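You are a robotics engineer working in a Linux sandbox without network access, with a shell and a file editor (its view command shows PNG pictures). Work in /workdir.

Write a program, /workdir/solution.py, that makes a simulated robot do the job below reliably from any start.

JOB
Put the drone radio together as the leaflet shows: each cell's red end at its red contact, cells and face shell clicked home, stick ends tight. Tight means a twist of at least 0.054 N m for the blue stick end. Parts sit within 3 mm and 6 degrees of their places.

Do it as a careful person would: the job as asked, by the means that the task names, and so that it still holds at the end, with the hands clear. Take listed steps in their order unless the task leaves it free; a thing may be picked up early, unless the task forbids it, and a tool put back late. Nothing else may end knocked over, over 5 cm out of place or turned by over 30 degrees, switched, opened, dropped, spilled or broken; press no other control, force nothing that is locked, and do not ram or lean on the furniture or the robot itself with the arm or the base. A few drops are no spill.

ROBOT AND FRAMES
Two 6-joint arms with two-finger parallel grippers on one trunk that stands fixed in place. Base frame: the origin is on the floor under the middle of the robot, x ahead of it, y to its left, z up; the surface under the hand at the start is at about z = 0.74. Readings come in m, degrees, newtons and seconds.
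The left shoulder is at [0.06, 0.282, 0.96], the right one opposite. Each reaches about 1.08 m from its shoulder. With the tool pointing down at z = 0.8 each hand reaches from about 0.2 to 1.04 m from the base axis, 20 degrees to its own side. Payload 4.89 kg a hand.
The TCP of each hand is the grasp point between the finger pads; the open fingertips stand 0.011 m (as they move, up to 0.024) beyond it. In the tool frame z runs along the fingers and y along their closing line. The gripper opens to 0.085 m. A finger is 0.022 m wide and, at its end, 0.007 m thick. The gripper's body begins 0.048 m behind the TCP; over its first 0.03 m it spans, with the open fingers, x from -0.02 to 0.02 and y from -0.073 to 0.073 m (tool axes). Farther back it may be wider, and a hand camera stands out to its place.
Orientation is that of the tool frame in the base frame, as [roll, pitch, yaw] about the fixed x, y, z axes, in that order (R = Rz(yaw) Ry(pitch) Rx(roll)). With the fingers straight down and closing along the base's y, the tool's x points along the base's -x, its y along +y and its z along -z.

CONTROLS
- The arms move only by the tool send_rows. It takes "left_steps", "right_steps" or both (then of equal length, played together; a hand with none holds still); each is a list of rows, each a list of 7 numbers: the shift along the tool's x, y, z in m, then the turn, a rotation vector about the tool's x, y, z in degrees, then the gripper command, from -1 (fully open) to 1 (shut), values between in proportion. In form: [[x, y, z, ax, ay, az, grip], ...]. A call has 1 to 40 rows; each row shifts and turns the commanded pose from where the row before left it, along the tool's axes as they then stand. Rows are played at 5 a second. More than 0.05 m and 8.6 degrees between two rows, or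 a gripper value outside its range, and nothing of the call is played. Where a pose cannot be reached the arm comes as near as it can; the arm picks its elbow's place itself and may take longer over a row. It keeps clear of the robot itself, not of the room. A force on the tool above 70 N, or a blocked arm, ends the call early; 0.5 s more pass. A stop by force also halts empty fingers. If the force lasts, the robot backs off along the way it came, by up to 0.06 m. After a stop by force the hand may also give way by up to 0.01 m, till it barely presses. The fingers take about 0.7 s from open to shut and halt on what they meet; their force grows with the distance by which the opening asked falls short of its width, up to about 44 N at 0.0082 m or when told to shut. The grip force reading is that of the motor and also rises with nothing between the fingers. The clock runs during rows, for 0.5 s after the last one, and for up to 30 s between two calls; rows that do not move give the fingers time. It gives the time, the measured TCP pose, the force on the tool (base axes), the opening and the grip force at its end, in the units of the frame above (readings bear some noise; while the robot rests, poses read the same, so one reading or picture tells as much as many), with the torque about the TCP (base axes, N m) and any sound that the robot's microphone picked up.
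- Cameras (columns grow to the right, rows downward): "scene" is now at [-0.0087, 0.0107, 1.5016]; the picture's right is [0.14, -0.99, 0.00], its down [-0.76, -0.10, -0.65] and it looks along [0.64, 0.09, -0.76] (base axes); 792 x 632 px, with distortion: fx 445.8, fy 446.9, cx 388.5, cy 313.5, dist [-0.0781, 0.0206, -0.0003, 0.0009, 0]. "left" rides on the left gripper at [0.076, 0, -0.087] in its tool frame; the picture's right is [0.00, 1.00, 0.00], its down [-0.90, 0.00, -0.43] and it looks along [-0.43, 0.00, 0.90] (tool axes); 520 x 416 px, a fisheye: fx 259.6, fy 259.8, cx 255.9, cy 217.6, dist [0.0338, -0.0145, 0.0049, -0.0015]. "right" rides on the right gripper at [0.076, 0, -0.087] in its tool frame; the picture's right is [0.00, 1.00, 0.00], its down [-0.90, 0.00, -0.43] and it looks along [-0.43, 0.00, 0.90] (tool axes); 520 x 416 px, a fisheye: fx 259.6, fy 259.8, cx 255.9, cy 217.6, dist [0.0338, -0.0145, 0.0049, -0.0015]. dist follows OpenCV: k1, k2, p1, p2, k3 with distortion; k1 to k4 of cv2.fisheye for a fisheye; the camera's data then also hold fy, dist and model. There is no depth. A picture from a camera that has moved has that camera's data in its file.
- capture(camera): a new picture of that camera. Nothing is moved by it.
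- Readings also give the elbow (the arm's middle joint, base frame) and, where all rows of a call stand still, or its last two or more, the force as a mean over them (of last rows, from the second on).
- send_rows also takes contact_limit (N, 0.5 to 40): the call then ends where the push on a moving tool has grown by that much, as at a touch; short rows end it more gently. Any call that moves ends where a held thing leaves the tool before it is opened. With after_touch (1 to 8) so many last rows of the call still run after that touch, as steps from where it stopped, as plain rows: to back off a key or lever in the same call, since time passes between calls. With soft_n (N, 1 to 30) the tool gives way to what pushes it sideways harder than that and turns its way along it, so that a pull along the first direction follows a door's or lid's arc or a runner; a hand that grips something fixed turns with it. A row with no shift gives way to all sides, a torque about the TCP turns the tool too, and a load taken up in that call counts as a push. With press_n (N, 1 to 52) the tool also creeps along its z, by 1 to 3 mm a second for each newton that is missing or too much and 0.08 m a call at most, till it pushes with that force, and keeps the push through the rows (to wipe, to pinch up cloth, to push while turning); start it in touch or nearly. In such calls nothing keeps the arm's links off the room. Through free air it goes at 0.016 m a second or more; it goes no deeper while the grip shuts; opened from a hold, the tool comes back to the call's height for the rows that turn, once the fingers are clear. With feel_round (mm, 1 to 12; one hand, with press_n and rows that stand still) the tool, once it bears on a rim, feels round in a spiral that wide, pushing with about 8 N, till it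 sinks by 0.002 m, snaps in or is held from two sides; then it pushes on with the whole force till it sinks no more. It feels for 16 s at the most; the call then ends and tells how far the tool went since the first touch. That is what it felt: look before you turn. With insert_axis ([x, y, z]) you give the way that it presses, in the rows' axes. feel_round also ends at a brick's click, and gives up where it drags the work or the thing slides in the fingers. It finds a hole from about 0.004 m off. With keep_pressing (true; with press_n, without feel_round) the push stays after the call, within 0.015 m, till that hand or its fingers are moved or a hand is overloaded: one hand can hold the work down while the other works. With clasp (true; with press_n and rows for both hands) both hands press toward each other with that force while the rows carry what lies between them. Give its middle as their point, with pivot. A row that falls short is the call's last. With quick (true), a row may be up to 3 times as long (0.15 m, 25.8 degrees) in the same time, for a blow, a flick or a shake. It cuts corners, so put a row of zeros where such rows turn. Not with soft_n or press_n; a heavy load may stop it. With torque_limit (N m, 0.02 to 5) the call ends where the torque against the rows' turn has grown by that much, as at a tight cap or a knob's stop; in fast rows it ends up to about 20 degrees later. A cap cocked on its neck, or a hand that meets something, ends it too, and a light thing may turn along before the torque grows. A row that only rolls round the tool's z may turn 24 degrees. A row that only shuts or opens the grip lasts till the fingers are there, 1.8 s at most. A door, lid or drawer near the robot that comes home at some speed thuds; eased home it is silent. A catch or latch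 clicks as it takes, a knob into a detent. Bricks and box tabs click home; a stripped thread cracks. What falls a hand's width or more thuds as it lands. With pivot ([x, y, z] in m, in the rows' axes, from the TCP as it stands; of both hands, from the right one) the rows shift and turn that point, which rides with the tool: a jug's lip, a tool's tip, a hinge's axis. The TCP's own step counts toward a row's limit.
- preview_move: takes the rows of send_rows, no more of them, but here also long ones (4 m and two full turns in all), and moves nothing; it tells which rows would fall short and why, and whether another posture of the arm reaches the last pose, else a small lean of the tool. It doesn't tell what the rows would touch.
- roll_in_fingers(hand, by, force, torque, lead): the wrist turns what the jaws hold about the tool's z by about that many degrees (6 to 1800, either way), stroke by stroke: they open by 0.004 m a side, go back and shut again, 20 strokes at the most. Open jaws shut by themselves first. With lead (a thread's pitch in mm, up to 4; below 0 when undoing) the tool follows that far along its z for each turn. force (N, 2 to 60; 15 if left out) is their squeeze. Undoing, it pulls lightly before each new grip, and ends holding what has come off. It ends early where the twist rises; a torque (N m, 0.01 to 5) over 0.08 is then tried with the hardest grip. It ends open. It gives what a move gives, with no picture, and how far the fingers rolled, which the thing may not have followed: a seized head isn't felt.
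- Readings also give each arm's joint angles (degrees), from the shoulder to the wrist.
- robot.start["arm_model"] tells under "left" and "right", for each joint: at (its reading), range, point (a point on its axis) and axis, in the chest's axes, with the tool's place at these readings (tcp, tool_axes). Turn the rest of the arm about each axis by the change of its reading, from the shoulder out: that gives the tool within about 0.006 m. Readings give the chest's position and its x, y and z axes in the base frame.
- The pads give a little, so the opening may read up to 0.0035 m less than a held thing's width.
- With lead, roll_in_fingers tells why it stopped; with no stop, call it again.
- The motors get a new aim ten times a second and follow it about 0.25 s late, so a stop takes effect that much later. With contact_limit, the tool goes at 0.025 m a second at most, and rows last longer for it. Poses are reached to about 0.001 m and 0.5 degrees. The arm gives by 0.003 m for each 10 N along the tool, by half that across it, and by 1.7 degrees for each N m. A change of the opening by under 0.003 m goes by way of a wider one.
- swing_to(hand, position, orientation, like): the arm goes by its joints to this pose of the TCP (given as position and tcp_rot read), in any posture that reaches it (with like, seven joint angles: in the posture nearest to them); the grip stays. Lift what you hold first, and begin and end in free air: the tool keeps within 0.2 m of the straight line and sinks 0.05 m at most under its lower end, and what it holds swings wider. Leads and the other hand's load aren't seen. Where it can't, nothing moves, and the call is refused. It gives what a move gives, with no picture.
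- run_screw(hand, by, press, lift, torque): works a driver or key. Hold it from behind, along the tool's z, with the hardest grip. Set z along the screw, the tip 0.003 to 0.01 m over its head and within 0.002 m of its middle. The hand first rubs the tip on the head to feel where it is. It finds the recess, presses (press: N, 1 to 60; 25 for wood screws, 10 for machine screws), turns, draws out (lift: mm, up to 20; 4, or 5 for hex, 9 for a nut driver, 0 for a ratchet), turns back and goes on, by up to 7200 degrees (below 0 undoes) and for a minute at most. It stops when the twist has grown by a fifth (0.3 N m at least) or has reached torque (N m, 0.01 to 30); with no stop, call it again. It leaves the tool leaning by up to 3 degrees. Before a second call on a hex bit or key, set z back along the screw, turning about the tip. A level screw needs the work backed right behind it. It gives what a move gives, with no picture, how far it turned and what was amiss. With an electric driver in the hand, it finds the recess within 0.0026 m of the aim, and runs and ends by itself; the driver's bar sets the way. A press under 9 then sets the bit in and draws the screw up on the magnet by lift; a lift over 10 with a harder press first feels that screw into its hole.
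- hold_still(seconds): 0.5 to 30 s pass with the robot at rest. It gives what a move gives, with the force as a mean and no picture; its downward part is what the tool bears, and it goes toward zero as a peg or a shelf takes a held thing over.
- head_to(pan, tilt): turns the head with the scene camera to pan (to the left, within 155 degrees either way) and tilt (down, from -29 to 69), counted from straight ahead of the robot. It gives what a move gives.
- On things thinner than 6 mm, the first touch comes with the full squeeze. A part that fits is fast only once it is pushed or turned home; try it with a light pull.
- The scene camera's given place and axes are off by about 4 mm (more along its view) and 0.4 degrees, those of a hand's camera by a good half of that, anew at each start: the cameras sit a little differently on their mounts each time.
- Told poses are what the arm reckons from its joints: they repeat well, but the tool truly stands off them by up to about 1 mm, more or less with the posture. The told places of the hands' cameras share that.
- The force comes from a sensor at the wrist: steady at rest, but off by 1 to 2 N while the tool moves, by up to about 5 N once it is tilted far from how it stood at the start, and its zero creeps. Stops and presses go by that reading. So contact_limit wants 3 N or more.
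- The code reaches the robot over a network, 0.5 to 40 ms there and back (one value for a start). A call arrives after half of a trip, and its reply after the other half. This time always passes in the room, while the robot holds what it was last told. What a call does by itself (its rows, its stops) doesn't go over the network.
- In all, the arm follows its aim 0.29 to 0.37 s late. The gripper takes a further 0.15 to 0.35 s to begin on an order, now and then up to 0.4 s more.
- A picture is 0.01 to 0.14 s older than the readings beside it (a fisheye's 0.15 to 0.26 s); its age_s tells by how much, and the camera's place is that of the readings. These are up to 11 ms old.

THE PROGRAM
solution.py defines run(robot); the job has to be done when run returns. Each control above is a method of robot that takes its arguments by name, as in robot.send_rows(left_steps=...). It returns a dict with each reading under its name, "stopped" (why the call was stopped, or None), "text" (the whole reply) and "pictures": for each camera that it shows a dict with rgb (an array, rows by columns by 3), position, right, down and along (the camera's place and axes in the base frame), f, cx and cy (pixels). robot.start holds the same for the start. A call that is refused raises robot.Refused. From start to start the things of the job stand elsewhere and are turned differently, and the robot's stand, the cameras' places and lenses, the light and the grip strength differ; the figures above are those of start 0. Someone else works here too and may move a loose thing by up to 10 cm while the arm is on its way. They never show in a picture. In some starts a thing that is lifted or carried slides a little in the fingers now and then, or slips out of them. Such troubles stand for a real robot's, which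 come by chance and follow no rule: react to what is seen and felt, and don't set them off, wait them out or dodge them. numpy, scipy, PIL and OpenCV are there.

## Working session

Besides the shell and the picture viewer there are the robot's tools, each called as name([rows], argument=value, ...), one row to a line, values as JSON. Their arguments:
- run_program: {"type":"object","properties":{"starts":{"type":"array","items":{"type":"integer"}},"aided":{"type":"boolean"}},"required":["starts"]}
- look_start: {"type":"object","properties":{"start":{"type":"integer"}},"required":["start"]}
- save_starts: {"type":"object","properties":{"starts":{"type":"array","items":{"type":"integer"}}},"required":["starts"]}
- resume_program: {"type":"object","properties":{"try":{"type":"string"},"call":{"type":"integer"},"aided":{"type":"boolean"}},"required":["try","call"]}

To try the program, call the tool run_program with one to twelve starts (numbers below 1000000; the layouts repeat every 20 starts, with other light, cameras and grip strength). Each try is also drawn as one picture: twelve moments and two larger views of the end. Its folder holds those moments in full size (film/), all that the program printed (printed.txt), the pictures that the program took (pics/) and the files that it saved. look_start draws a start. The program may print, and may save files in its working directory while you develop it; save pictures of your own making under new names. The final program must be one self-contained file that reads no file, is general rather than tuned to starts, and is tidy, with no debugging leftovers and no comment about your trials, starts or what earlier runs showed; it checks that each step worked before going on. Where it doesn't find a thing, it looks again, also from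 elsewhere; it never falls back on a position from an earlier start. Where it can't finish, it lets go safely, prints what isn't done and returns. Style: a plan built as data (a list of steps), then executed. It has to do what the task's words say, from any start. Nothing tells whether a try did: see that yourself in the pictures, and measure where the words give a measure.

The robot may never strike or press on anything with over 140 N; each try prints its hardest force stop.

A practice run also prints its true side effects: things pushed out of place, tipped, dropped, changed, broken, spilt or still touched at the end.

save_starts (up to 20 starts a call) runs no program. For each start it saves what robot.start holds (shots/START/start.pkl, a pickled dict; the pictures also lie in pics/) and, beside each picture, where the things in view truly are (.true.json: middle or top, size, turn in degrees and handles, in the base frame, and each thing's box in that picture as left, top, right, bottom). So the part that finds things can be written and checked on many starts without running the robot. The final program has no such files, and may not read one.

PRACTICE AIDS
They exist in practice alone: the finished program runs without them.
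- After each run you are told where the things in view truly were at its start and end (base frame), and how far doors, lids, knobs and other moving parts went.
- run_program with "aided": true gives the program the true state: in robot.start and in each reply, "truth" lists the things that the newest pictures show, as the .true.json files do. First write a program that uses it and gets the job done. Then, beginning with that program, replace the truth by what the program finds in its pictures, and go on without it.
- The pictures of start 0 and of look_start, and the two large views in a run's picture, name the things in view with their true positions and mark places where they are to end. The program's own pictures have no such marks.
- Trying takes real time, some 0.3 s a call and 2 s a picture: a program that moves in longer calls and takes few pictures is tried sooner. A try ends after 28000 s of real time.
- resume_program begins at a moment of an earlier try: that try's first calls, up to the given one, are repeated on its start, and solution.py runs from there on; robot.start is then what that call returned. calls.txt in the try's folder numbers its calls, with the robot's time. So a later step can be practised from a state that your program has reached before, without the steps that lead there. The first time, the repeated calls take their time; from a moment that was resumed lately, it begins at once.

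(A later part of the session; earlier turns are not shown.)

run_program(starts=[40], aided=true)

```text
start 40: the program ran to its end; ended at 528 s after 159 calls; force stops 0; side effects: rc rest on the floor; rc cell0 on the floor; picture: runs/012_start40/film.png
truly, at the start (base frame, m): radio back shell middle [0.662, 0.094, 0.751], turned -177.0 degrees; stick gimbal middle [0.682, -0.222, 0.762], turned 78.0 degrees; stick gimbal middle [0.704, -0.019, 0.762], turned -87.0 degrees; lithium cell middle [0.517, 0.072, 0.757], turned 82.0 degrees; lithium cell middle [0.596, -0.033, 0.749], turned -73.0 degrees; radio face shell middle [0.624, 0.272, 0.757], turned -5.0 degrees; blue stick end middle [0.664, -0.077, 0.749], turned -37.0 degrees; blue stick end middle [0.742, -0.082, 0.749], turned -132.0 degrees; purple spacer middle [0.588, 0.511, 0.763], turned -90.0 degrees; purple spacer middle [0.638, 0.511, 0.763], turned -90.0 degrees; purple spacer middle [0.688, 0.511, 0.763], turned -90.0 degrees; green plug middle [0.51, -0.28, 0.746], turned 180.0 degrees; purple spacer middle [0.738, 0.511, 0.763], turned -90.0 degrees; blue plug middle [0.565, -0.317, 0.746], turned 180.0 degrees; red plug middle [0.62, -0.272, 0.746], turned 180.0 degrees; peg board middle [0.688, 0.535, 0.747], turned -90.0 degrees
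truly, at the end (base frame, m): radio back shell middle [0.572, 0.057, 0.751], turned 15.0 degrees; stick gimbal middle [0.523, 0.055, 0.766], turned -75.0 degrees; stick gimbal middle [0.616, 0.08, 0.766], turned 105.0 degrees; lithium cell middle [0.285, 0.049, 0.009], turned 47.0 degrees; lithium cell middle [0.476, -0.072, 0.749], turned -63.0 degrees; radio face shell middle [0.631, 0.295, 0.757], turned -9.0 degrees; blue stick end middle [0.616, 0.08, 0.79], turned 157.0 degrees; blue stick end middle [0.713, 0.074, 0.747], turned 18.0 degrees; radio leaflet middle [0.882, 0.013, 0.873], turned -95.0 degrees; peg block middle [0.67, -0.135, 0.747], turned -90.0 degrees; blue plug middle [0.565, -0.317, 0.746], turned 180.0 degrees; green plug middle [0.51, -0.28, 0.746], turned 180.0 degrees; red plug middle [0.62, -0.272, 0.746], turned 180.0 degrees; yellow plug middle [0.675, -0.33, 0.746], turned 180.0 degrees; purple spacer middle [0.688, 0.511, 0.763], turned -90.0 degrees; purple spacer middle [0.738, 0.511, 0.763], turned -90.0 degrees
```

```bash
cd /workdir; sed "s/'size': [^]]*\], //g; s/'name': //g; s/, /,/g" runs/012*/out.txt
```

```text
{'stick gimbal','centre': [0.649,-0.029,0.762],'yaw': -87.0,'tilt': 0,'foot_top_z': [0.74,0.785]}
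down p=[0.649,-0.0292,0.7732] rot=[-179.9,-0.1,-177.1] F=[0.1,0.2,0.6] T=[-0.02,0.0,0.0] gap=0.0604 gf=0.0 
shut p=[0.6489,-0.0293,0.7732] rot=[-179.9,-0.1,-177.1] F=[0.06,0.29,0.72] T=[-0.02,0.0,0.01] gap=0.04 gf=40.9 
lifted p=[0.6492,-0.0295,0.8502] rot=[-179.9,-0.1,-177.1] F=[0.01,0.26,-0.28] T=[0.0,0.05,-0.02] gap=0.04 gf=40.7 
in p=[0.6147,0.0799,0.7769] rot=[-179.9,-0.1,-177.1] F=[-2.2,1.4,9.3] T=[0.01,0.0,0.01] gap=0.04 gf=40.5 
{'stick gimbal','centre': [0.615,0.08,0.766],'yaw': -87.0,'tilt': 0,'foot_top_z': [0.744,0.789]}
{'stick gimbal','centre': [0.682,-0.222,0.762],'yaw': 78.0,'tilt': 0,'foot_top_z': [0.74,0.785]}
down p=[0.6821,-0.2221,0.7726] rot=[179.8,0.1,168.0] F=[-0.2,0.0,0.4] T=[0.0,-0.02,0.02] gap=0.0596 gf=0.0 
shut p=[0.6821,-0.2221,0.7728] rot=[179.8,0.1,168.0] F=[0.0,-0.21,0.37] T=[0.0,0.02,0.02] gap=0.04 gf=40.3 
lifted p=[0.6823,-0.2221,0.8501] rot=[179.8,0.1,168.0] F=[-0.12,0.46,-0.36] T=[-0.05,0.08,-0.02] gap=0.04 gf=40.8 
in p=[0.7111,0.0841,0.7787] rot=[-179.8,0.1,-177.5] F=[-2.2,1.2,10.8] T=[-0.16,0.14,-0.06] gap=0.04 gf=41.1 
{'stick gimbal','centre': [0.711,0.084,0.766],'yaw': 93.0,'tilt': 0,'foot_top_z': [0.744,0.789]}
{'blue stick end','centre': [0.664,-0.077,0.749],'yaw': -37.0,'tilt': 0,'foot_top_z': [0.74,0.758]}
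down p=[0.6646,-0.0777,0.7686] rot=[179.8,0.1,-179.9] F=[0.1,-0.3,0.5] T=[0.06,0.01,0.02] gap=0.0296 gf=0.1 
shut p=[0.6646,-0.0778,0.7688] rot=[179.8,0.1,-179.9] F=[-0.12,-0.16,0.72] T=[0.02,-0.01,0.01] gap=0.014 gf=40.5 
lifted p=[0.664,-0.0775,0.8505] rot=[179.8,0.1,-179.9] F=[-0.06,0.21,-0.29] T=[-0.05,0.02,-0.02] gap=0.014 gf=40.7 
{'blue stick end','centre': [0.614,0.08,0.805],'yaw': -37.0,'tilt': 1,'foot_top_z': [0.795,0.814]} {'stick gimbal','centre': [0.615,0.08,0.766],'yaw': -87.0,'tilt': 0,'foot_top_z': [0.744,0.789]}
z=0.8190 p=[0.6145,0.08,0.8191] rot=[179.8,0.1,-179.9] F=[0.22,0.15,0.18] T=[0.0,0.0,-0.01] gap=0.014 gf=40.5 
z=0.8180 p=[0.6145,0.0801,0.8179] rot=[179.8,0.1,-179.9] F=[-0.25,-0.17,0.36] T=[0.06,-0.07,-0.01] gap=0.014 gf=40.1 
z=0.8170 p=[0.6144,0.0801,0.8169] rot=[179.8,0.1,-179.9] F=[0.02,-0.23,0.6] T=[0.05,-0.03,0.01] gap=0.014 gf=40.7 
z=0.8160 p=[0.6143,0.0801,0.8159] rot=[179.8,0.1,-179.9] F=[0.38,-0.2,0.85] T=[0.04,0.08,0.0] gap=0.014 gf=40.2 
z=0.8150 p=[0.6143,0.0802,0.8149] rot=[179.8,0.1,-179.9] F=[0.19,-0.09,0.4] T=[0.05,0.01,-0.02] gap=0.014 gf=40.7 
z=0.8140 p=[0.6144,0.08,0.8142] rot=[179.8,0.1,-179.9] F=[0.16,-0.24,0.49] T=[0.02,0.02,0.0] gap=0.014 gf=41.3 
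z=0.8130 p=[0.6144,0.08,0.8131] rot=[179.8,0.1,-179.9] F=[0.18,0.07,-0.23] T=[-0.01,0.02,0.01] gap=0.014 gf=41.2 
z=0.8120 p=[0.6145,0.0799,0.8128] rot=[179.8,0.1,-179.9] F=[0.1,-0.07,1.93] T=[0.04,0.02,0.0] gap=0.014 gf=40.5 
z=0.8110 p=[0.6145,0.0799,0.8128] rot=[179.7,0.1,-179.9] F=[0.1,-0.25,2.98] T=[0.07,-0.02,0.0] gap=0.014 gf=41.0 
z=0.8100 p=[0.6146,0.0797,0.8126] rot=[179.7,0.1,-179.9] F=[-0.32,-0.73,4.78] T=[0.1,0.02,0.02] gap=0.014 gf=40.2 
{'blue stick end','centre': [0.614,0.08,0.793],'yaw': -37.0,'tilt': 1,'foot_top_z': [0.784,0.802]}
roll p=[0.6155,0.08,0.8111] rot=[179.6,0.4,-179.6] F=[0.24,0.19,0.02] T=[0.0,0.04,0.02] gap=0.0212 gf=0.0 fingers rolled: 720.0 | strokes: 6
{'blue stick end','centre': [0.616,0.081,0.791],'yaw': -35.0,'tilt': 0,'foot_top_z': [0.782,0.8]} {'radio back shell','centre': [0.664,0.094,0.751],'yaw': -178.0,'tilt': 0,'foot_top_z': [0.74,0.762]}
roll p=[0.6167,0.0795,0.8109] rot=[179.6,-0.1,-179.5] F=[0.15,0.07,0.19] T=[0.01,0.06,0.0] gap=0.0204 gf=0.1 fingers rolled: 720.0 | strokes: 7
{'blue stick end','centre': [0.617,0.08,0.79],'yaw': -40.0,'tilt': 0,'foot_top_z': [0.781,0.799]} {'radio back shell','centre': [0.667,0.082,0.751],'yaw': 169.0,'tilt': 0,'foot_top_z': [0.74,0.762]}
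roll p=[0.6163,0.0793,0.8113] rot=[179.5,-0.1,174.6] F=[-0.3,0.22,0.41] T=[0.0,-0.03,0.0] gap=0.0216 gf=0.2 heard: thud,thud,thud | fingers rolled: 239.0 | strokes: 4 | stopped: the twist at the wrist rose to the torque asked for
{'blue stick end','centre': [0.616,0.08,0.79],'yaw': 74.0,'tilt': 0,'foot_top_z': [0.781,0.799]} {'radio back shell','centre': [0.588,0.121,0.751],'yaw': -70.0,'tilt': 0,'foot_top_z': [0.74,0.762]}
roll p=[0.6166,0.0804,0.8123] rot=[179.6,0.6,-102.3] F=[0.14,-0.41,-0.18] T=[0.05,0.01,0.02] gap=0.0216 gf=0.0 fingers rolled: 637.0 | strokes: 8 | stopped: the twist at the wrist rose to the torque asked for
{'blue stick end','centre': [0.616,0.08,0.79],'yaw': 157.0,'tilt': 0,'foot_top_z': [0.781,0.799]} {'radio back shell','centre': [0.572,0.057,0.751],'yaw': 15.0,'tilt': 0,'foot_top_z': [0.74,0.762]}
{'blue stick end','centre': [0.742,-0.082,0.749],'yaw': -132.0,'tilt': 0,'foot_top_z': [0.74,0.758]}
down p=[0.7414,-0.0824,0.7681] rot=[179.9,0.1,179.7] F=[-0.1,0.0,0.2] T=[0.01,0.0,0.0] gap=0.0304 gf=0.2 
shut p=[0.7414,-0.0824,0.7681] rot=[179.9,0.1,179.6] F=[0.14,-0.17,0.26] T=[0.05,0.02,0.0] gap=0.014 gf=41.2 
lifted p=[0.7412,-0.0823,0.8497] rot=[179.9,0.1,179.7] F=[-0.21,-0.29,0.01] T=[0.03,-0.01,-0.01] gap=0.014 gf=40.9 
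{'blue stick end','centre': [0.711,0.084,0.799],'yaw': -136.0,'tilt': 6,'foot_top_z': [0.789,0.809]} {'stick gimbal','centre': [0.616,0.08,0.766],'yaw': 105.0,'tilt': 0,'foot_top_z': [0.744,0.789]}
touch p=[0.7102,0.0846,0.8002] rot=[179.9,0.1,179.6] F=[0.1,0.1,0.5] T=[-0.01,0.02,0.01] gap=0.014 gf=41.3 
feel p=[0.7102,0.0837,0.775] rot=[-180.0,0.2,178.6] F=[-0.55,-0.06,5.4] T=[0.06,-0.11,0.0] gap=0.014 gf=41.0 the left tool went since the first touch: [-0.0001,-0.0006,0.0]
{'blue stick end','centre': [0.71,0.083,0.75],'yaw': -137.0,'tilt': 6,'foot_top_z': [0.739,0.76]}
roll p=[0.7107,0.0861,0.7759] rot=[-179.6,-0.1,179.7] F=[-0.19,0.19,-0.1] T=[-0.01,-0.01,0.0] gap=0.0216 gf=0.0 fingers rolled: 720.0 | strokes: 6
{'blue stick end','centre': [0.714,0.086,0.749],'yaw': -132.0,'tilt': 0,'foot_top_z': [0.74,0.758]} {'radio back shell','centre': [0.572,0.057,0.751],'yaw': 15.0,'tilt': 0,'foot_top_z': [0.74,0.762]}
roll p=[0.7102,0.0866,0.7769] rot=[-179.3,0.2,179.5] F=[-0.25,0.26,0.09] T=[-0.05,-0.03,0.0] gap=0.022 gf=0.0 fingers rolled: 720.0 | strokes: 6
{'blue stick end','centre': [0.712,0.086,0.749],'yaw': -134.0,'tilt': 0,'foot_top_z': [0.74,0.758]} {'radio back shell','centre': [0.572,0.057,0.751],'yaw': 15.0,'tilt': 0,'foot_top_z': [0.74,0.762]}
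roll p=[0.7101,0.0869,0.7783] rot=[-179.5,-0.2,179.6] F=[-0.07,-0.03,-0.04] T=[0.01,0.03,0.02] gap=0.0216 gf=0.1 fingers rolled: 720.0 | strokes: 6
{'blue stick end','centre': [0.711,0.087,0.749],'yaw': -135.0,'tilt': 0,'foot_top_z': [0.74,0.758]} {'radio back shell','centre': [0.572,0.057,0.751],'yaw': 15.0,'tilt': 0,'foot_top_z': [0.74,0.762]}
roll p=[0.7103,0.0873,0.7822] rot=[-179.1,0.1,-170.7] F=[-0.29,0.02,0.17] T=[0.01,-0.03,0.01] gap=0.0 gf=32.8 fingers rolled: 530.0 | strokes: 4 | stopped: the grip shut on nothing
{'blue stick end','centre': [0.713,0.074,0.747],'yaw': 18.0,'tilt': 86,'foot_top_z': [0.737,0.757]} {'radio back shell','centre': [0.572,0.057,0.751],'yaw': 15.0,'tilt': 0,'foot_top_z': [0.74,0.762]}
```

```bash
cd /workdir && ls && cat base.py && cat vz.py
```

```text
ba.py
base.py
fs.py
m0.npy
pics
runs
shots
so.sh
solution.py
start0
tab.py
v
vz.py
xs.py
import numpy as np, pickle, json, time
from scipy.spatial.transform import Rotation as Rot
def down(yaw):
    return Rot.from_euler('xyz',[180,0,180+yaw],degrees=True).as_matrix()
class Bot:
    def __init__(s,robot):
        s.r=robot; s.last=robot.start; s.grip={'left':-1,'right':-1}; s.log=[]
    def pose(s,h):
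        return np.array(s.last[h+'_position']),Rot.from_euler('xyz',s.last[h+'_tcp_rot'],degrees=True).as_matrix()
    def call(s,name,**k):
        r=getattr(s.r,name)(**k)
        if 'left_position' in r: s.last=r
        return r
    def rows(s,h,p,R,step=0.04,turn=8,grip=None):
        p0,R0=s.pose(h)
        g=s.grip[h] if grip is None else grip
        s.grip[h]=g
        rv=Rot.from_matrix(R0.T@R).as_rotvec()
        n=int(max(1,np.ceil(np.linalg.norm(p-p0)/step),np.ceil(np.degrees(np.linalg.norm(rv))/turn)))
        out=[];Rc=R0
        for i in range(n):
            d=Rc.T@((p-p0)/n)
            out.append([*map(float,d),*map(float,np.degrees(rv/n)),g])
            Rc=Rc@Rot.from_rotvec(rv/n).as_matrix()
        return out
    def move(s,h,p,R=None,step=0.04,turn=8,grip=None,settle=0,**k):
        if R is None: R=s.pose(h)[1]
        rows=s.rows(h,np.array(p,float),R,step,turn,grip)
        rows+=[[0,0,0,0,0,0,s.grip[h]]]*settle
        while rows:
            r=s.call('send_rows',**{h+'_steps':rows[:40]},**k); rows=rows[40:]
            if r['stopped']: print('STOP',r['stopped']); break
        return r
    def snap(s,cam,tag=''):
        r=s.r.capture(camera=cam)
        s.log.append(dict(tag=tag,cam=cam,pic=r['pictures'][cam],truth=r.get('truth'),state={k:v for k,v in s.last.items() if k not in('pictures','truth')}))
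        return r
    def save(s):
        pickle.dump(s.log,open('log.pkl','wb'))
def find(truth,name):
    if isinstance(truth,dict): truth=truth['things']
    return [t for t in truth if t['name']==name]
def look_at(b,h,P,yaw,dist,tilt=0,tag=''):
    # tool yawed by yaw, leaning so that the camera looks tilt degrees flatter; P lies on the optical axis
    R=down(yaw)@Rot.from_euler('y',-tilt,degrees=True).as_matrix()
    cam=np.array(P)-R@np.array([-0.43,0,0.903])*dist
    p=cam-R@np.array([0.076,0,-0.087])
    return p,R
def brief(r,h):
    return f"t={r['time']} p={r[h+'_position']} rot={r[h+'_tcp_rot']} F={r[h+'_contact_force']} mF={r.get(h+'_mean force')} T={r[h+'_ft_torque']} gap={r[h+'_finger_gap']} gf={r[h+'_grasp_force']} stop={r['stopped']}"
def extra(r):
    known=('time','left_','right_','chest','head pan','left joints allow','right joints allow')
    return ' | '.join(l for l in r['text'].split('\n') if not l.startswith(known))
class Drop(Exception): pass
class Arm:
    def __init__(s,b,h):
        s.b=b;s.h=h;s.p,s.R=b.pose(h);s.g=-1;s.out=None
    def mk(s,p,R,step,turn):
        rv=Rot.from_matrix(s.R.T@R).as_rotvec(); p0=s.p.copy(); R0=s.R.copy()
        n=int(max(1,np.ceil(np.linalg.norm(p-p0)/step-1e-6),np.ceil(np.degrees(np.linalg.norm(rv))/turn)))
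        rows=[]
        for i in range(1,n+1):
            d=np.round(s.R.T@(p0+(p-p0)*i/n-s.p),4)
            w=np.round(Rot.from_matrix(s.R.T@R0@Rot.from_rotvec(rv*i/n).as_matrix()).as_rotvec(degrees=True),2)
            s.p=s.p+s.R@d; s.R=s.R@Rot.from_rotvec(w,degrees=True).as_matrix()
            rows.append([*map(float,d),*map(float,w),float(s.g)])
        return rows
    def send(s,rows,**k):
        while rows:
            r=s.b.call('send_rows',**{s.h+'_steps':rows[:40]},**k); rows=rows[40:]
            if r['stopped']:
                s.p,s.R=s.b.pose(s.h)
                if 'left the tool' in r['stopped']: raise Drop()
                break
        return r
    def go(s,p,yaw=None,step=0.04,settle=0,R=None,**k):
        if R is None: R=s.R if yaw is None else down(yaw)
        return s.send(s.mk(np.array(p,float),R,step,8)+[[0]*6+[float(s.g)]]*settle,**k)
    def up(s,z,**k): return s.go([s.p[0],s.p[1],z],**k)
    def gap(s,w):
        s.g=1 if w<=0 else float(np.clip(1-w/0.0426,-1,1)); return s.send([[0]*6+[s.g]])
def short(r,h):
    e=extra(r).replace('the force on the tool changed by as much as was asked; the commanded pose now lies on the row\'s line, as far along as the tool got','touch')
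    return f"p={r[h+'_position']} rot={r[h+'_tcp_rot']} F={r.get(h+'_mean force') or r[h+'_contact_force']} T={r[h+'_ft_torque']} gap={r[h+'_finger_gap']} gf={r[h+'_grasp_force']} {e}"
def Wp(c,yaw,x,y):
    a=np.radians(yaw); return np.array([c[0]+x*np.cos(a)-y*np.sin(a),c[1]+x*np.sin(a)+y*np.cos(a)])
import numpy as np, cv2, pickle
from scipy.spatial.transform import Rotation as Rot
from PIL import Image
def proj(pic,P):
    R=np.array([pic['right'],pic['down'],pic['along']]); q=(np.asarray(P,float)-pic['position'])@R.T
    d=pic['dist']
    if pic['model']=='fisheye':
        r=np.hypot(q[...,0],q[...,1])+1e-12; t=np.arctan2(r,q[...,2]); t2=t*t
        s=t*(1+t2*(d[0]+t2*(d[1]+t2*(d[2]+t2*d[3]))))/r
        x,y=q[...,0]*s,q[...,1]*s
    else:
        a,b=q[...,0]/q[...,2],q[...,1]/q[...,2]; r2=a*a+b*b
        k=1+r2*(d[0]+r2*(d[1]+r2*d[4]))
        x=a*k+2*d[2]*a*b+d[3]*(r2+2*a*a); y=b*k+d[2]*(r2+2*b*b)+2*d[3]*a*b
    return np.stack([x*pic['f']+pic['cx'],y*pic['fy']+pic['cy']],-1)
def ray(pic,uv):
    uv=np.asarray(uv,float); x=(uv[...,0]-pic['cx'])/pic['f']; y=(uv[...,1]-pic['cy'])/pic['fy']; d=pic['dist']
    if pic['model']=='fisheye':
        td=np.hypot(x,y)+1e-12; t=td.copy()
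        for _ in range(8):
            t2=t*t; t=td/(1+t2*(d[0]+t2*(d[1]+t2*(d[2]+t2*d[3]))))
        q=np.stack([x/td*np.sin(t),y/td*np.sin(t),np.cos(t)],-1)
    else:
        a,b=x.copy(),y.copy()
        for _ in range(10):
            r2=a*a+b*b;k=1+r2*(d[0]+r2*(d[1]+r2*d[4]))
            a,b=(x-2*d[2]*a*b-d[3]*(r2+2*a*a))/k,(y-d[2]*(r2+2*b*b)-2*d[3]*a*b)/k
        q=np.stack([a,b,np.ones_like(a)],-1); q/=np.linalg.norm(q,axis=-1,keepdims=True)
    return q@np.array([pic['right'],pic['down'],pic['along']])
def ortho(pic,c,yaw,z,hx,hy,res):
    xs=np.arange(-hx,hx+1e-9,res); ys=np.arange(hy,-hy-1e-9,-res)
    X,Y=np.meshgrid(xs,ys); a=np.radians(yaw)
    P=np.stack([c[0]+X*np.cos(a)-Y*np.sin(a),c[1]+X*np.sin(a)+Y*np.cos(a),np.full_like(X,z)],-1)
    uv=proj(pic,P).astype(np.float32)
    return cv2.remap(pic['rgb'],uv[...,0],uv[...,1],cv2.INTER_CUBIC)
def gam(im,g=0.55):
    return (255*(im/255.)**g).astype(np.uint8)
def grid(im,hx,hy,res,step=0.01):
    im=im.copy()
    for k in range(-20,21):
        x=int(round((k*step+hx)/res)); y=int(round((hy-k*step)/res))
        if 0<=x<im.shape[1]:
            im[::6,x]=(255,255,0); cv2.putText(im,str(int(k*step*1000)),(x+2,12),0,0.4,(255,255,0))
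        if 0<=y<im.shape[0]:
            im[y,::6]=(255,255,0); cv2.putText(im,str(int(k*step*1000)),(0,y-2),0,0.4,(255,255,0))
    return im
def show(ims,name,cols=1):
    h=max(i.shape[0] for i in ims); w=max(i.shape[1] for i in ims)
    M=np.zeros((h*((len(ims)+cols-1)//cols),w*cols,3),np.uint8)
    for k,i in enumerate(ims):
        if i.ndim==2: i=np.dstack([i]*3)
        M[(k//cols)*h:(k//cols)*h+i.shape[0],(k%cols)*w:(k%cols)*w+i.shape[1]]=i
    Image.fromarray(M).save(name)
```

```bash
cd /workdir && cat ba.py && cat solution.py | tail -80 && cat tab.py && ls runs runs/012* v
```

```text
from vz import *
from scipy.optimize import least_squares
L3=pickle.load(open('runs/003_start0/log.pkl','rb')); L2=pickle.load(open('runs/002_start0/log.pkl','rb'))
def fix(pic,m):
    R=np.array([pic['right'],pic['down'],pic['along']]); R=Rot.from_matrix(R).as_matrix()
    q=dict(pic); q['position']=pic['position']+R.T@m[:3]
    R2=Rot.from_rotvec(m[3:6]).as_matrix().T@R
    q['right'],q['down'],q['along']=R2
    return q
def W(c,yaw,p):
    a=np.radians(yaw); p=np.asarray(p,float)
    return np.stack([c[0]+p[...,0]*np.cos(a)-p[...,1]*np.sin(a),c[1]+p[...,0]*np.sin(a)+p[...,1]*np.cos(a),0.74+p[...,2]],-1)
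def blob(pic,P,half,kind):
    c=P.copy()
    for it in range(4):
        res=0.0001
        im=ortho(pic,c,0,P[2],half,half,res).astype(float)
        f={'red':im[...,0]-im[...,1],'chip':im[...,0]-im[...,1],'dark':-im.sum(-1),'screen':-im.sum(-1)}[kind]
        lo,hi=np.percentile(f,[25,96]); w=np.clip((f-lo)/(hi-lo)*2-0.5,0,1)
        n,lab=cv2.connectedComponents((w>0).astype(np.uint8))
        k=np.argmax(np.bincount(lab.ravel(),w.ravel())[1:])+1; w=w*(lab==k)
        ys,xs=np.mgrid[:w.shape[0],:w.shape[1]]
        c=c+[(w*xs).sum()/w.sum()*res-half,half-(w*ys).sum()/w.sum()*res,0]
    return proj(pic,c),w.sum()*res*res
if __name__=='__main__':
    a=np.radians(-177); cb=np.array([0.662,0.094])-0.0105*np.array([-np.sin(a),np.cos(a)])
    pts=[([0,.021,.005],.009,'chip'),([-.0095,.04,.005],.0055,'chip'),([.009,.04,.005],.0055,'chip'),([-.008,.003,.005],.005,'chip'),([.01,.003,.005],.005,'chip'),([-.03,-.03,.003],.008,'red'),([.048,-.03,.003],.008,'red')]
    views=[l['pic'] for l in L3[8:14]]+[l['pic'] for l in L2[:7]]
    m=np.zeros(6); X=np.array([W(cb,-177,p[0]) for p in pts])
    for it in range(3):
        obs=[]
        for i,v in enumerate(views):
            for j,(p,h,k) in enumerate(pts):
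                uv,A=blob(fix(v,m),X[j],h,k); obs.append((i,j,uv,A))
        def res(x):
            vs=[fix(v,x[:6]) for v in views]; Y=x[6:].reshape(-1,3)
            return np.concatenate([proj(vs[i],Y[j])-uv for i,j,uv,A in obs]+[x[:3]/0.003*0.1,x[3:6]/0.005*0.1])
        s=least_squares(res,np.r_[m,X.ravel()],loss='soft_l1',f_scale=0.3,x_scale=0.001)
        m=s.x[:6];X=s.x[6:].reshape(-1,3)
        r=s.fun[:-6].reshape(len(views),-1,2)
        print(np.round(m[:3]*1000,2),np.round(np.degrees(m[3:]),3),np.median(np.abs(r)))
    print(np.round(np.median(r,1),2))
    d=X[6]-X[5]; yaw=np.degrees(np.arctan2(d[1],d[0])); print(yaw)
    a=np.radians(yaw); Rz=np.array([[np.cos(a),np.sin(a),0],[-np.sin(a),np.cos(a),0],[0,0,1]])
    print(np.round((X-[*cb,0.74])@Rz.T*1000,2))
    print([round(np.sqrt(np.median([A for i,j,uv,A in obs if j==k]))*1000,2) for k in range(7)])
    np.save('m0.npy',m)
    p=cam-R@np.array([0.076,0,-0.087])
    return p,R
def brief(r,h):
    return f"t={r['time']} p={r[h+'_position']} rot={r[h+'_tcp_rot']} F={r[h+'_contact_force']} mF={r.get(h+'_mean force')} T={r[h+'_ft_torque']} gap={r[h+'_finger_gap']} gf={r[h+'_grasp_force']} stop={r['stopped']}"
def extra(r):
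    known=('time','left_','right_','chest','head pan','left joints allow','right joints allow')
    return ' | '.join(l for l in r['text'].split('\n') if not l.startswith(known))
class Drop(Exception): pass
class Arm:
    def __init__(s,b,h):
        s.b=b;s.h=h;s.p,s.R=b.pose(h);s.g=-1;s.out=None
    def mk(s,p,R,step,turn):
        rv=Rot.from_matrix(s.R.T@R).as_rotvec(); p0=s.p.copy(); R0=s.R.copy()
        n=int(max(1,np.ceil(np.linalg.norm(p-p0)/step-1e-6),np.ceil(np.degrees(np.linalg.norm(rv))/turn)))
        rows=[]
        for i in range(1,n+1):
            d=np.round(s.R.T@(p0+(p-p0)*i/n-s.p),4)
            w=np.round(Rot.from_matrix(s.R.T@R0@Rot.from_rotvec(rv*i/n).as_matrix()).as_rotvec(degrees=True),2)
            s.p=s.p+s.R@d; s.R=s.R@Rot.from_rotvec(w,degrees=True).as_matrix()
            rows.append([*map(float,d),*map(float,w),float(s.g)])
        return rows
    def send(s,rows,**k):
        while rows:
            r=s.b.call('send_rows',**{s.h+'_steps':rows[:40]},**k); rows=rows[40:]
            if r['stopped']:
                s.p,s.R=s.b.pose(s.h)
                if 'left the tool' in r['stopped']: raise Drop()
                break
        return r
    def go(s,p,yaw=None,step=0.04,settle=0,R=None,**k):
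        if R is None: R=s.R if yaw is None else down(yaw)
        return s.send(s.mk(np.array(p,float),R,step,8)+[[0]*6+[float(s.g)]]*settle,**k)
    def up(s,z,**k): return s.go([s.p[0],s.p[1],z],**k)
    def gap(s,w):
        s.g=1 if w<=0 else float(np.clip(1-w/0.0426,-1,1)); return s.send([[0]*6+[s.g]])
def short(r,h):
    e=extra(r).replace('the force on the tool changed by as much as was asked; the commanded pose now lies on the row\'s line, as far along as the tool got','touch')
    return f"p={r[h+'_position']} rot={r[h+'_tcp_rot']} F={r.get(h+'_mean force') or r[h+'_contact_force']} T={r[h+'_ft_torque']} gap={r[h+'_finger_gap']} gf={r[h+'_grasp_force']} {e}"
def Wp(c,yaw,x,y):
    a=np.radians(yaw); return np.array([c[0]+x*np.cos(a)-y*np.sin(a),c[1]+x*np.sin(a)+y*np.cos(a)])
def run(robot):
    b=Bot(robot); h='left'; a=Arm(b,h)
    out=open('out.txt','w')
    def pr(t,r=None): print(t,short(r or b.last,h),file=out,flush=True)
    Arm(b,'right').go([0.45,-0.45,1.05])
    cb=[0.66117,0.10447]; yb=-177.28
    def sync(): a.p,a.R=b.pose(h)
    def truth(name,near):
        r=robot.capture(camera='scene'); r2=robot.capture(camera=h)
        T=find(r['truth'],name)+find(r2['truth'],name)
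        return min(T,key=lambda t:np.linalg.norm(np.array(t['centre'][:2])-near[:2]))
    def pick(name,near,yaw,dz,w):
        t=truth(name,np.array(near)); a.up(0.85); a.go([*t['centre'][:2],0.85],yaw)
        a.gap(w); a.up(0.82)
        t=truth(name,np.array(near)); print(t,file=out)
        a.go([*t['centre'][:2],0.82],yaw); b.snap(h,'pre '+name)
        a.up(t['centre'][2]+dz,step=0.01,settle=1); pr('down'); a.gap(0); pr('shut')
        a.up(0.85,step=0.02,settle=2); pr('lifted'); b.snap(h,'held '+name)
    try:
        for s,g,y in ((1,[0.704,-0.019],3),(-1,[0.682,-0.222],-12)):
            pick('stick gimbal',g,y,0.0107,0.06)
            xy=Wp(cb,yb,0.048*s,0.022); a.go([*xy,0.85],yb+180); a.up(0.79,step=0.02); a.up(0.773,step=0.002); pr('in'); a.up(0.7765); a.gap(0.048); a.up(0.85,step=0.02); print(truth('stick gimbal',xy),file=out)
        for s,e,mode in ((1,[0.664,-0.077],0),(-1,[0.742,-0.082],1)):
            xy=Wp(cb,yb,0.048*s,0.022)
            pick('blue stick end',e,0,0.0192,0.03)
            a.go([*xy,0.85],0); a.up(0.824,step=0.01,settle=2); b.snap(h,'over'); print(truth('blue stick end',xy),truth('stick gimbal',xy),file=out)
            if mode==0:
                for z in np.arange(0.819,0.80,-0.001):
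                    r=a.up(z,settle=2); pr(f'z={z:.4f}')
                    if r[h+'_contact_force'][2]>5 or r['stopped']: break
            else:
                a.up(0.80,step=0.002,contact_limit=3); pr('touch')
                b.call('send_rows',left_steps=[[0,0,0,0,0,0,1]]*3,press_n=6,feel_round=2); pr('feel'); sync()
            b.snap(h,'on'); print(truth('blue stick end',xy),file=out)
            for k in range(4):
                r=b.call('roll_in_fingers',hand=h,by=720,lead=0.7,force=15,torque=0.07); pr('roll'); sync(); b.snap(h,'rolled')
                print(truth('blue stick end',xy),truth('radio back shell',xy),file=out)
            a.gap(0.03); a.up(0.86,step=0.01); b.snap(h,'after')
    except Drop: print('DROP',b.last['time'],b.last['left_position'],file=out,flush=True)
    b.save()
import json,glob
for s in range(20):
    T={}
    for c in ['scene','left','right']:
        for t in json.load(open(f'shots/{s}/pics/000_{c}.true.json'))['things']:
            T[(t['name'],tuple(t['centre']))]=t
    print('---',s)
    for k,t in sorted(T.items()):
        if 'plug' in k[0] or 'spacer' in k[0]: continue
        print('  ',t['name'],t['centre'],t['size'],t['yaw'],t['tilt'],t['foot_top_z'],{a:b for a,b in t.items() if a not in('name','centre','size','yaw','tilt','foot_top_z','box')})
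runs:
002_start0
003_start0
004_start0
005_start0
006_start0
007_start20
008_start20
009_start20
010_start20
011_start20
012_start40

runs/012_start40:
calls.txt
film
film.png
log.pkl
out.txt
pics
printed.txt
solution.py

v:
a.png
b.png
c.png
m0.png
m1.png
m2.png
m3.png
```

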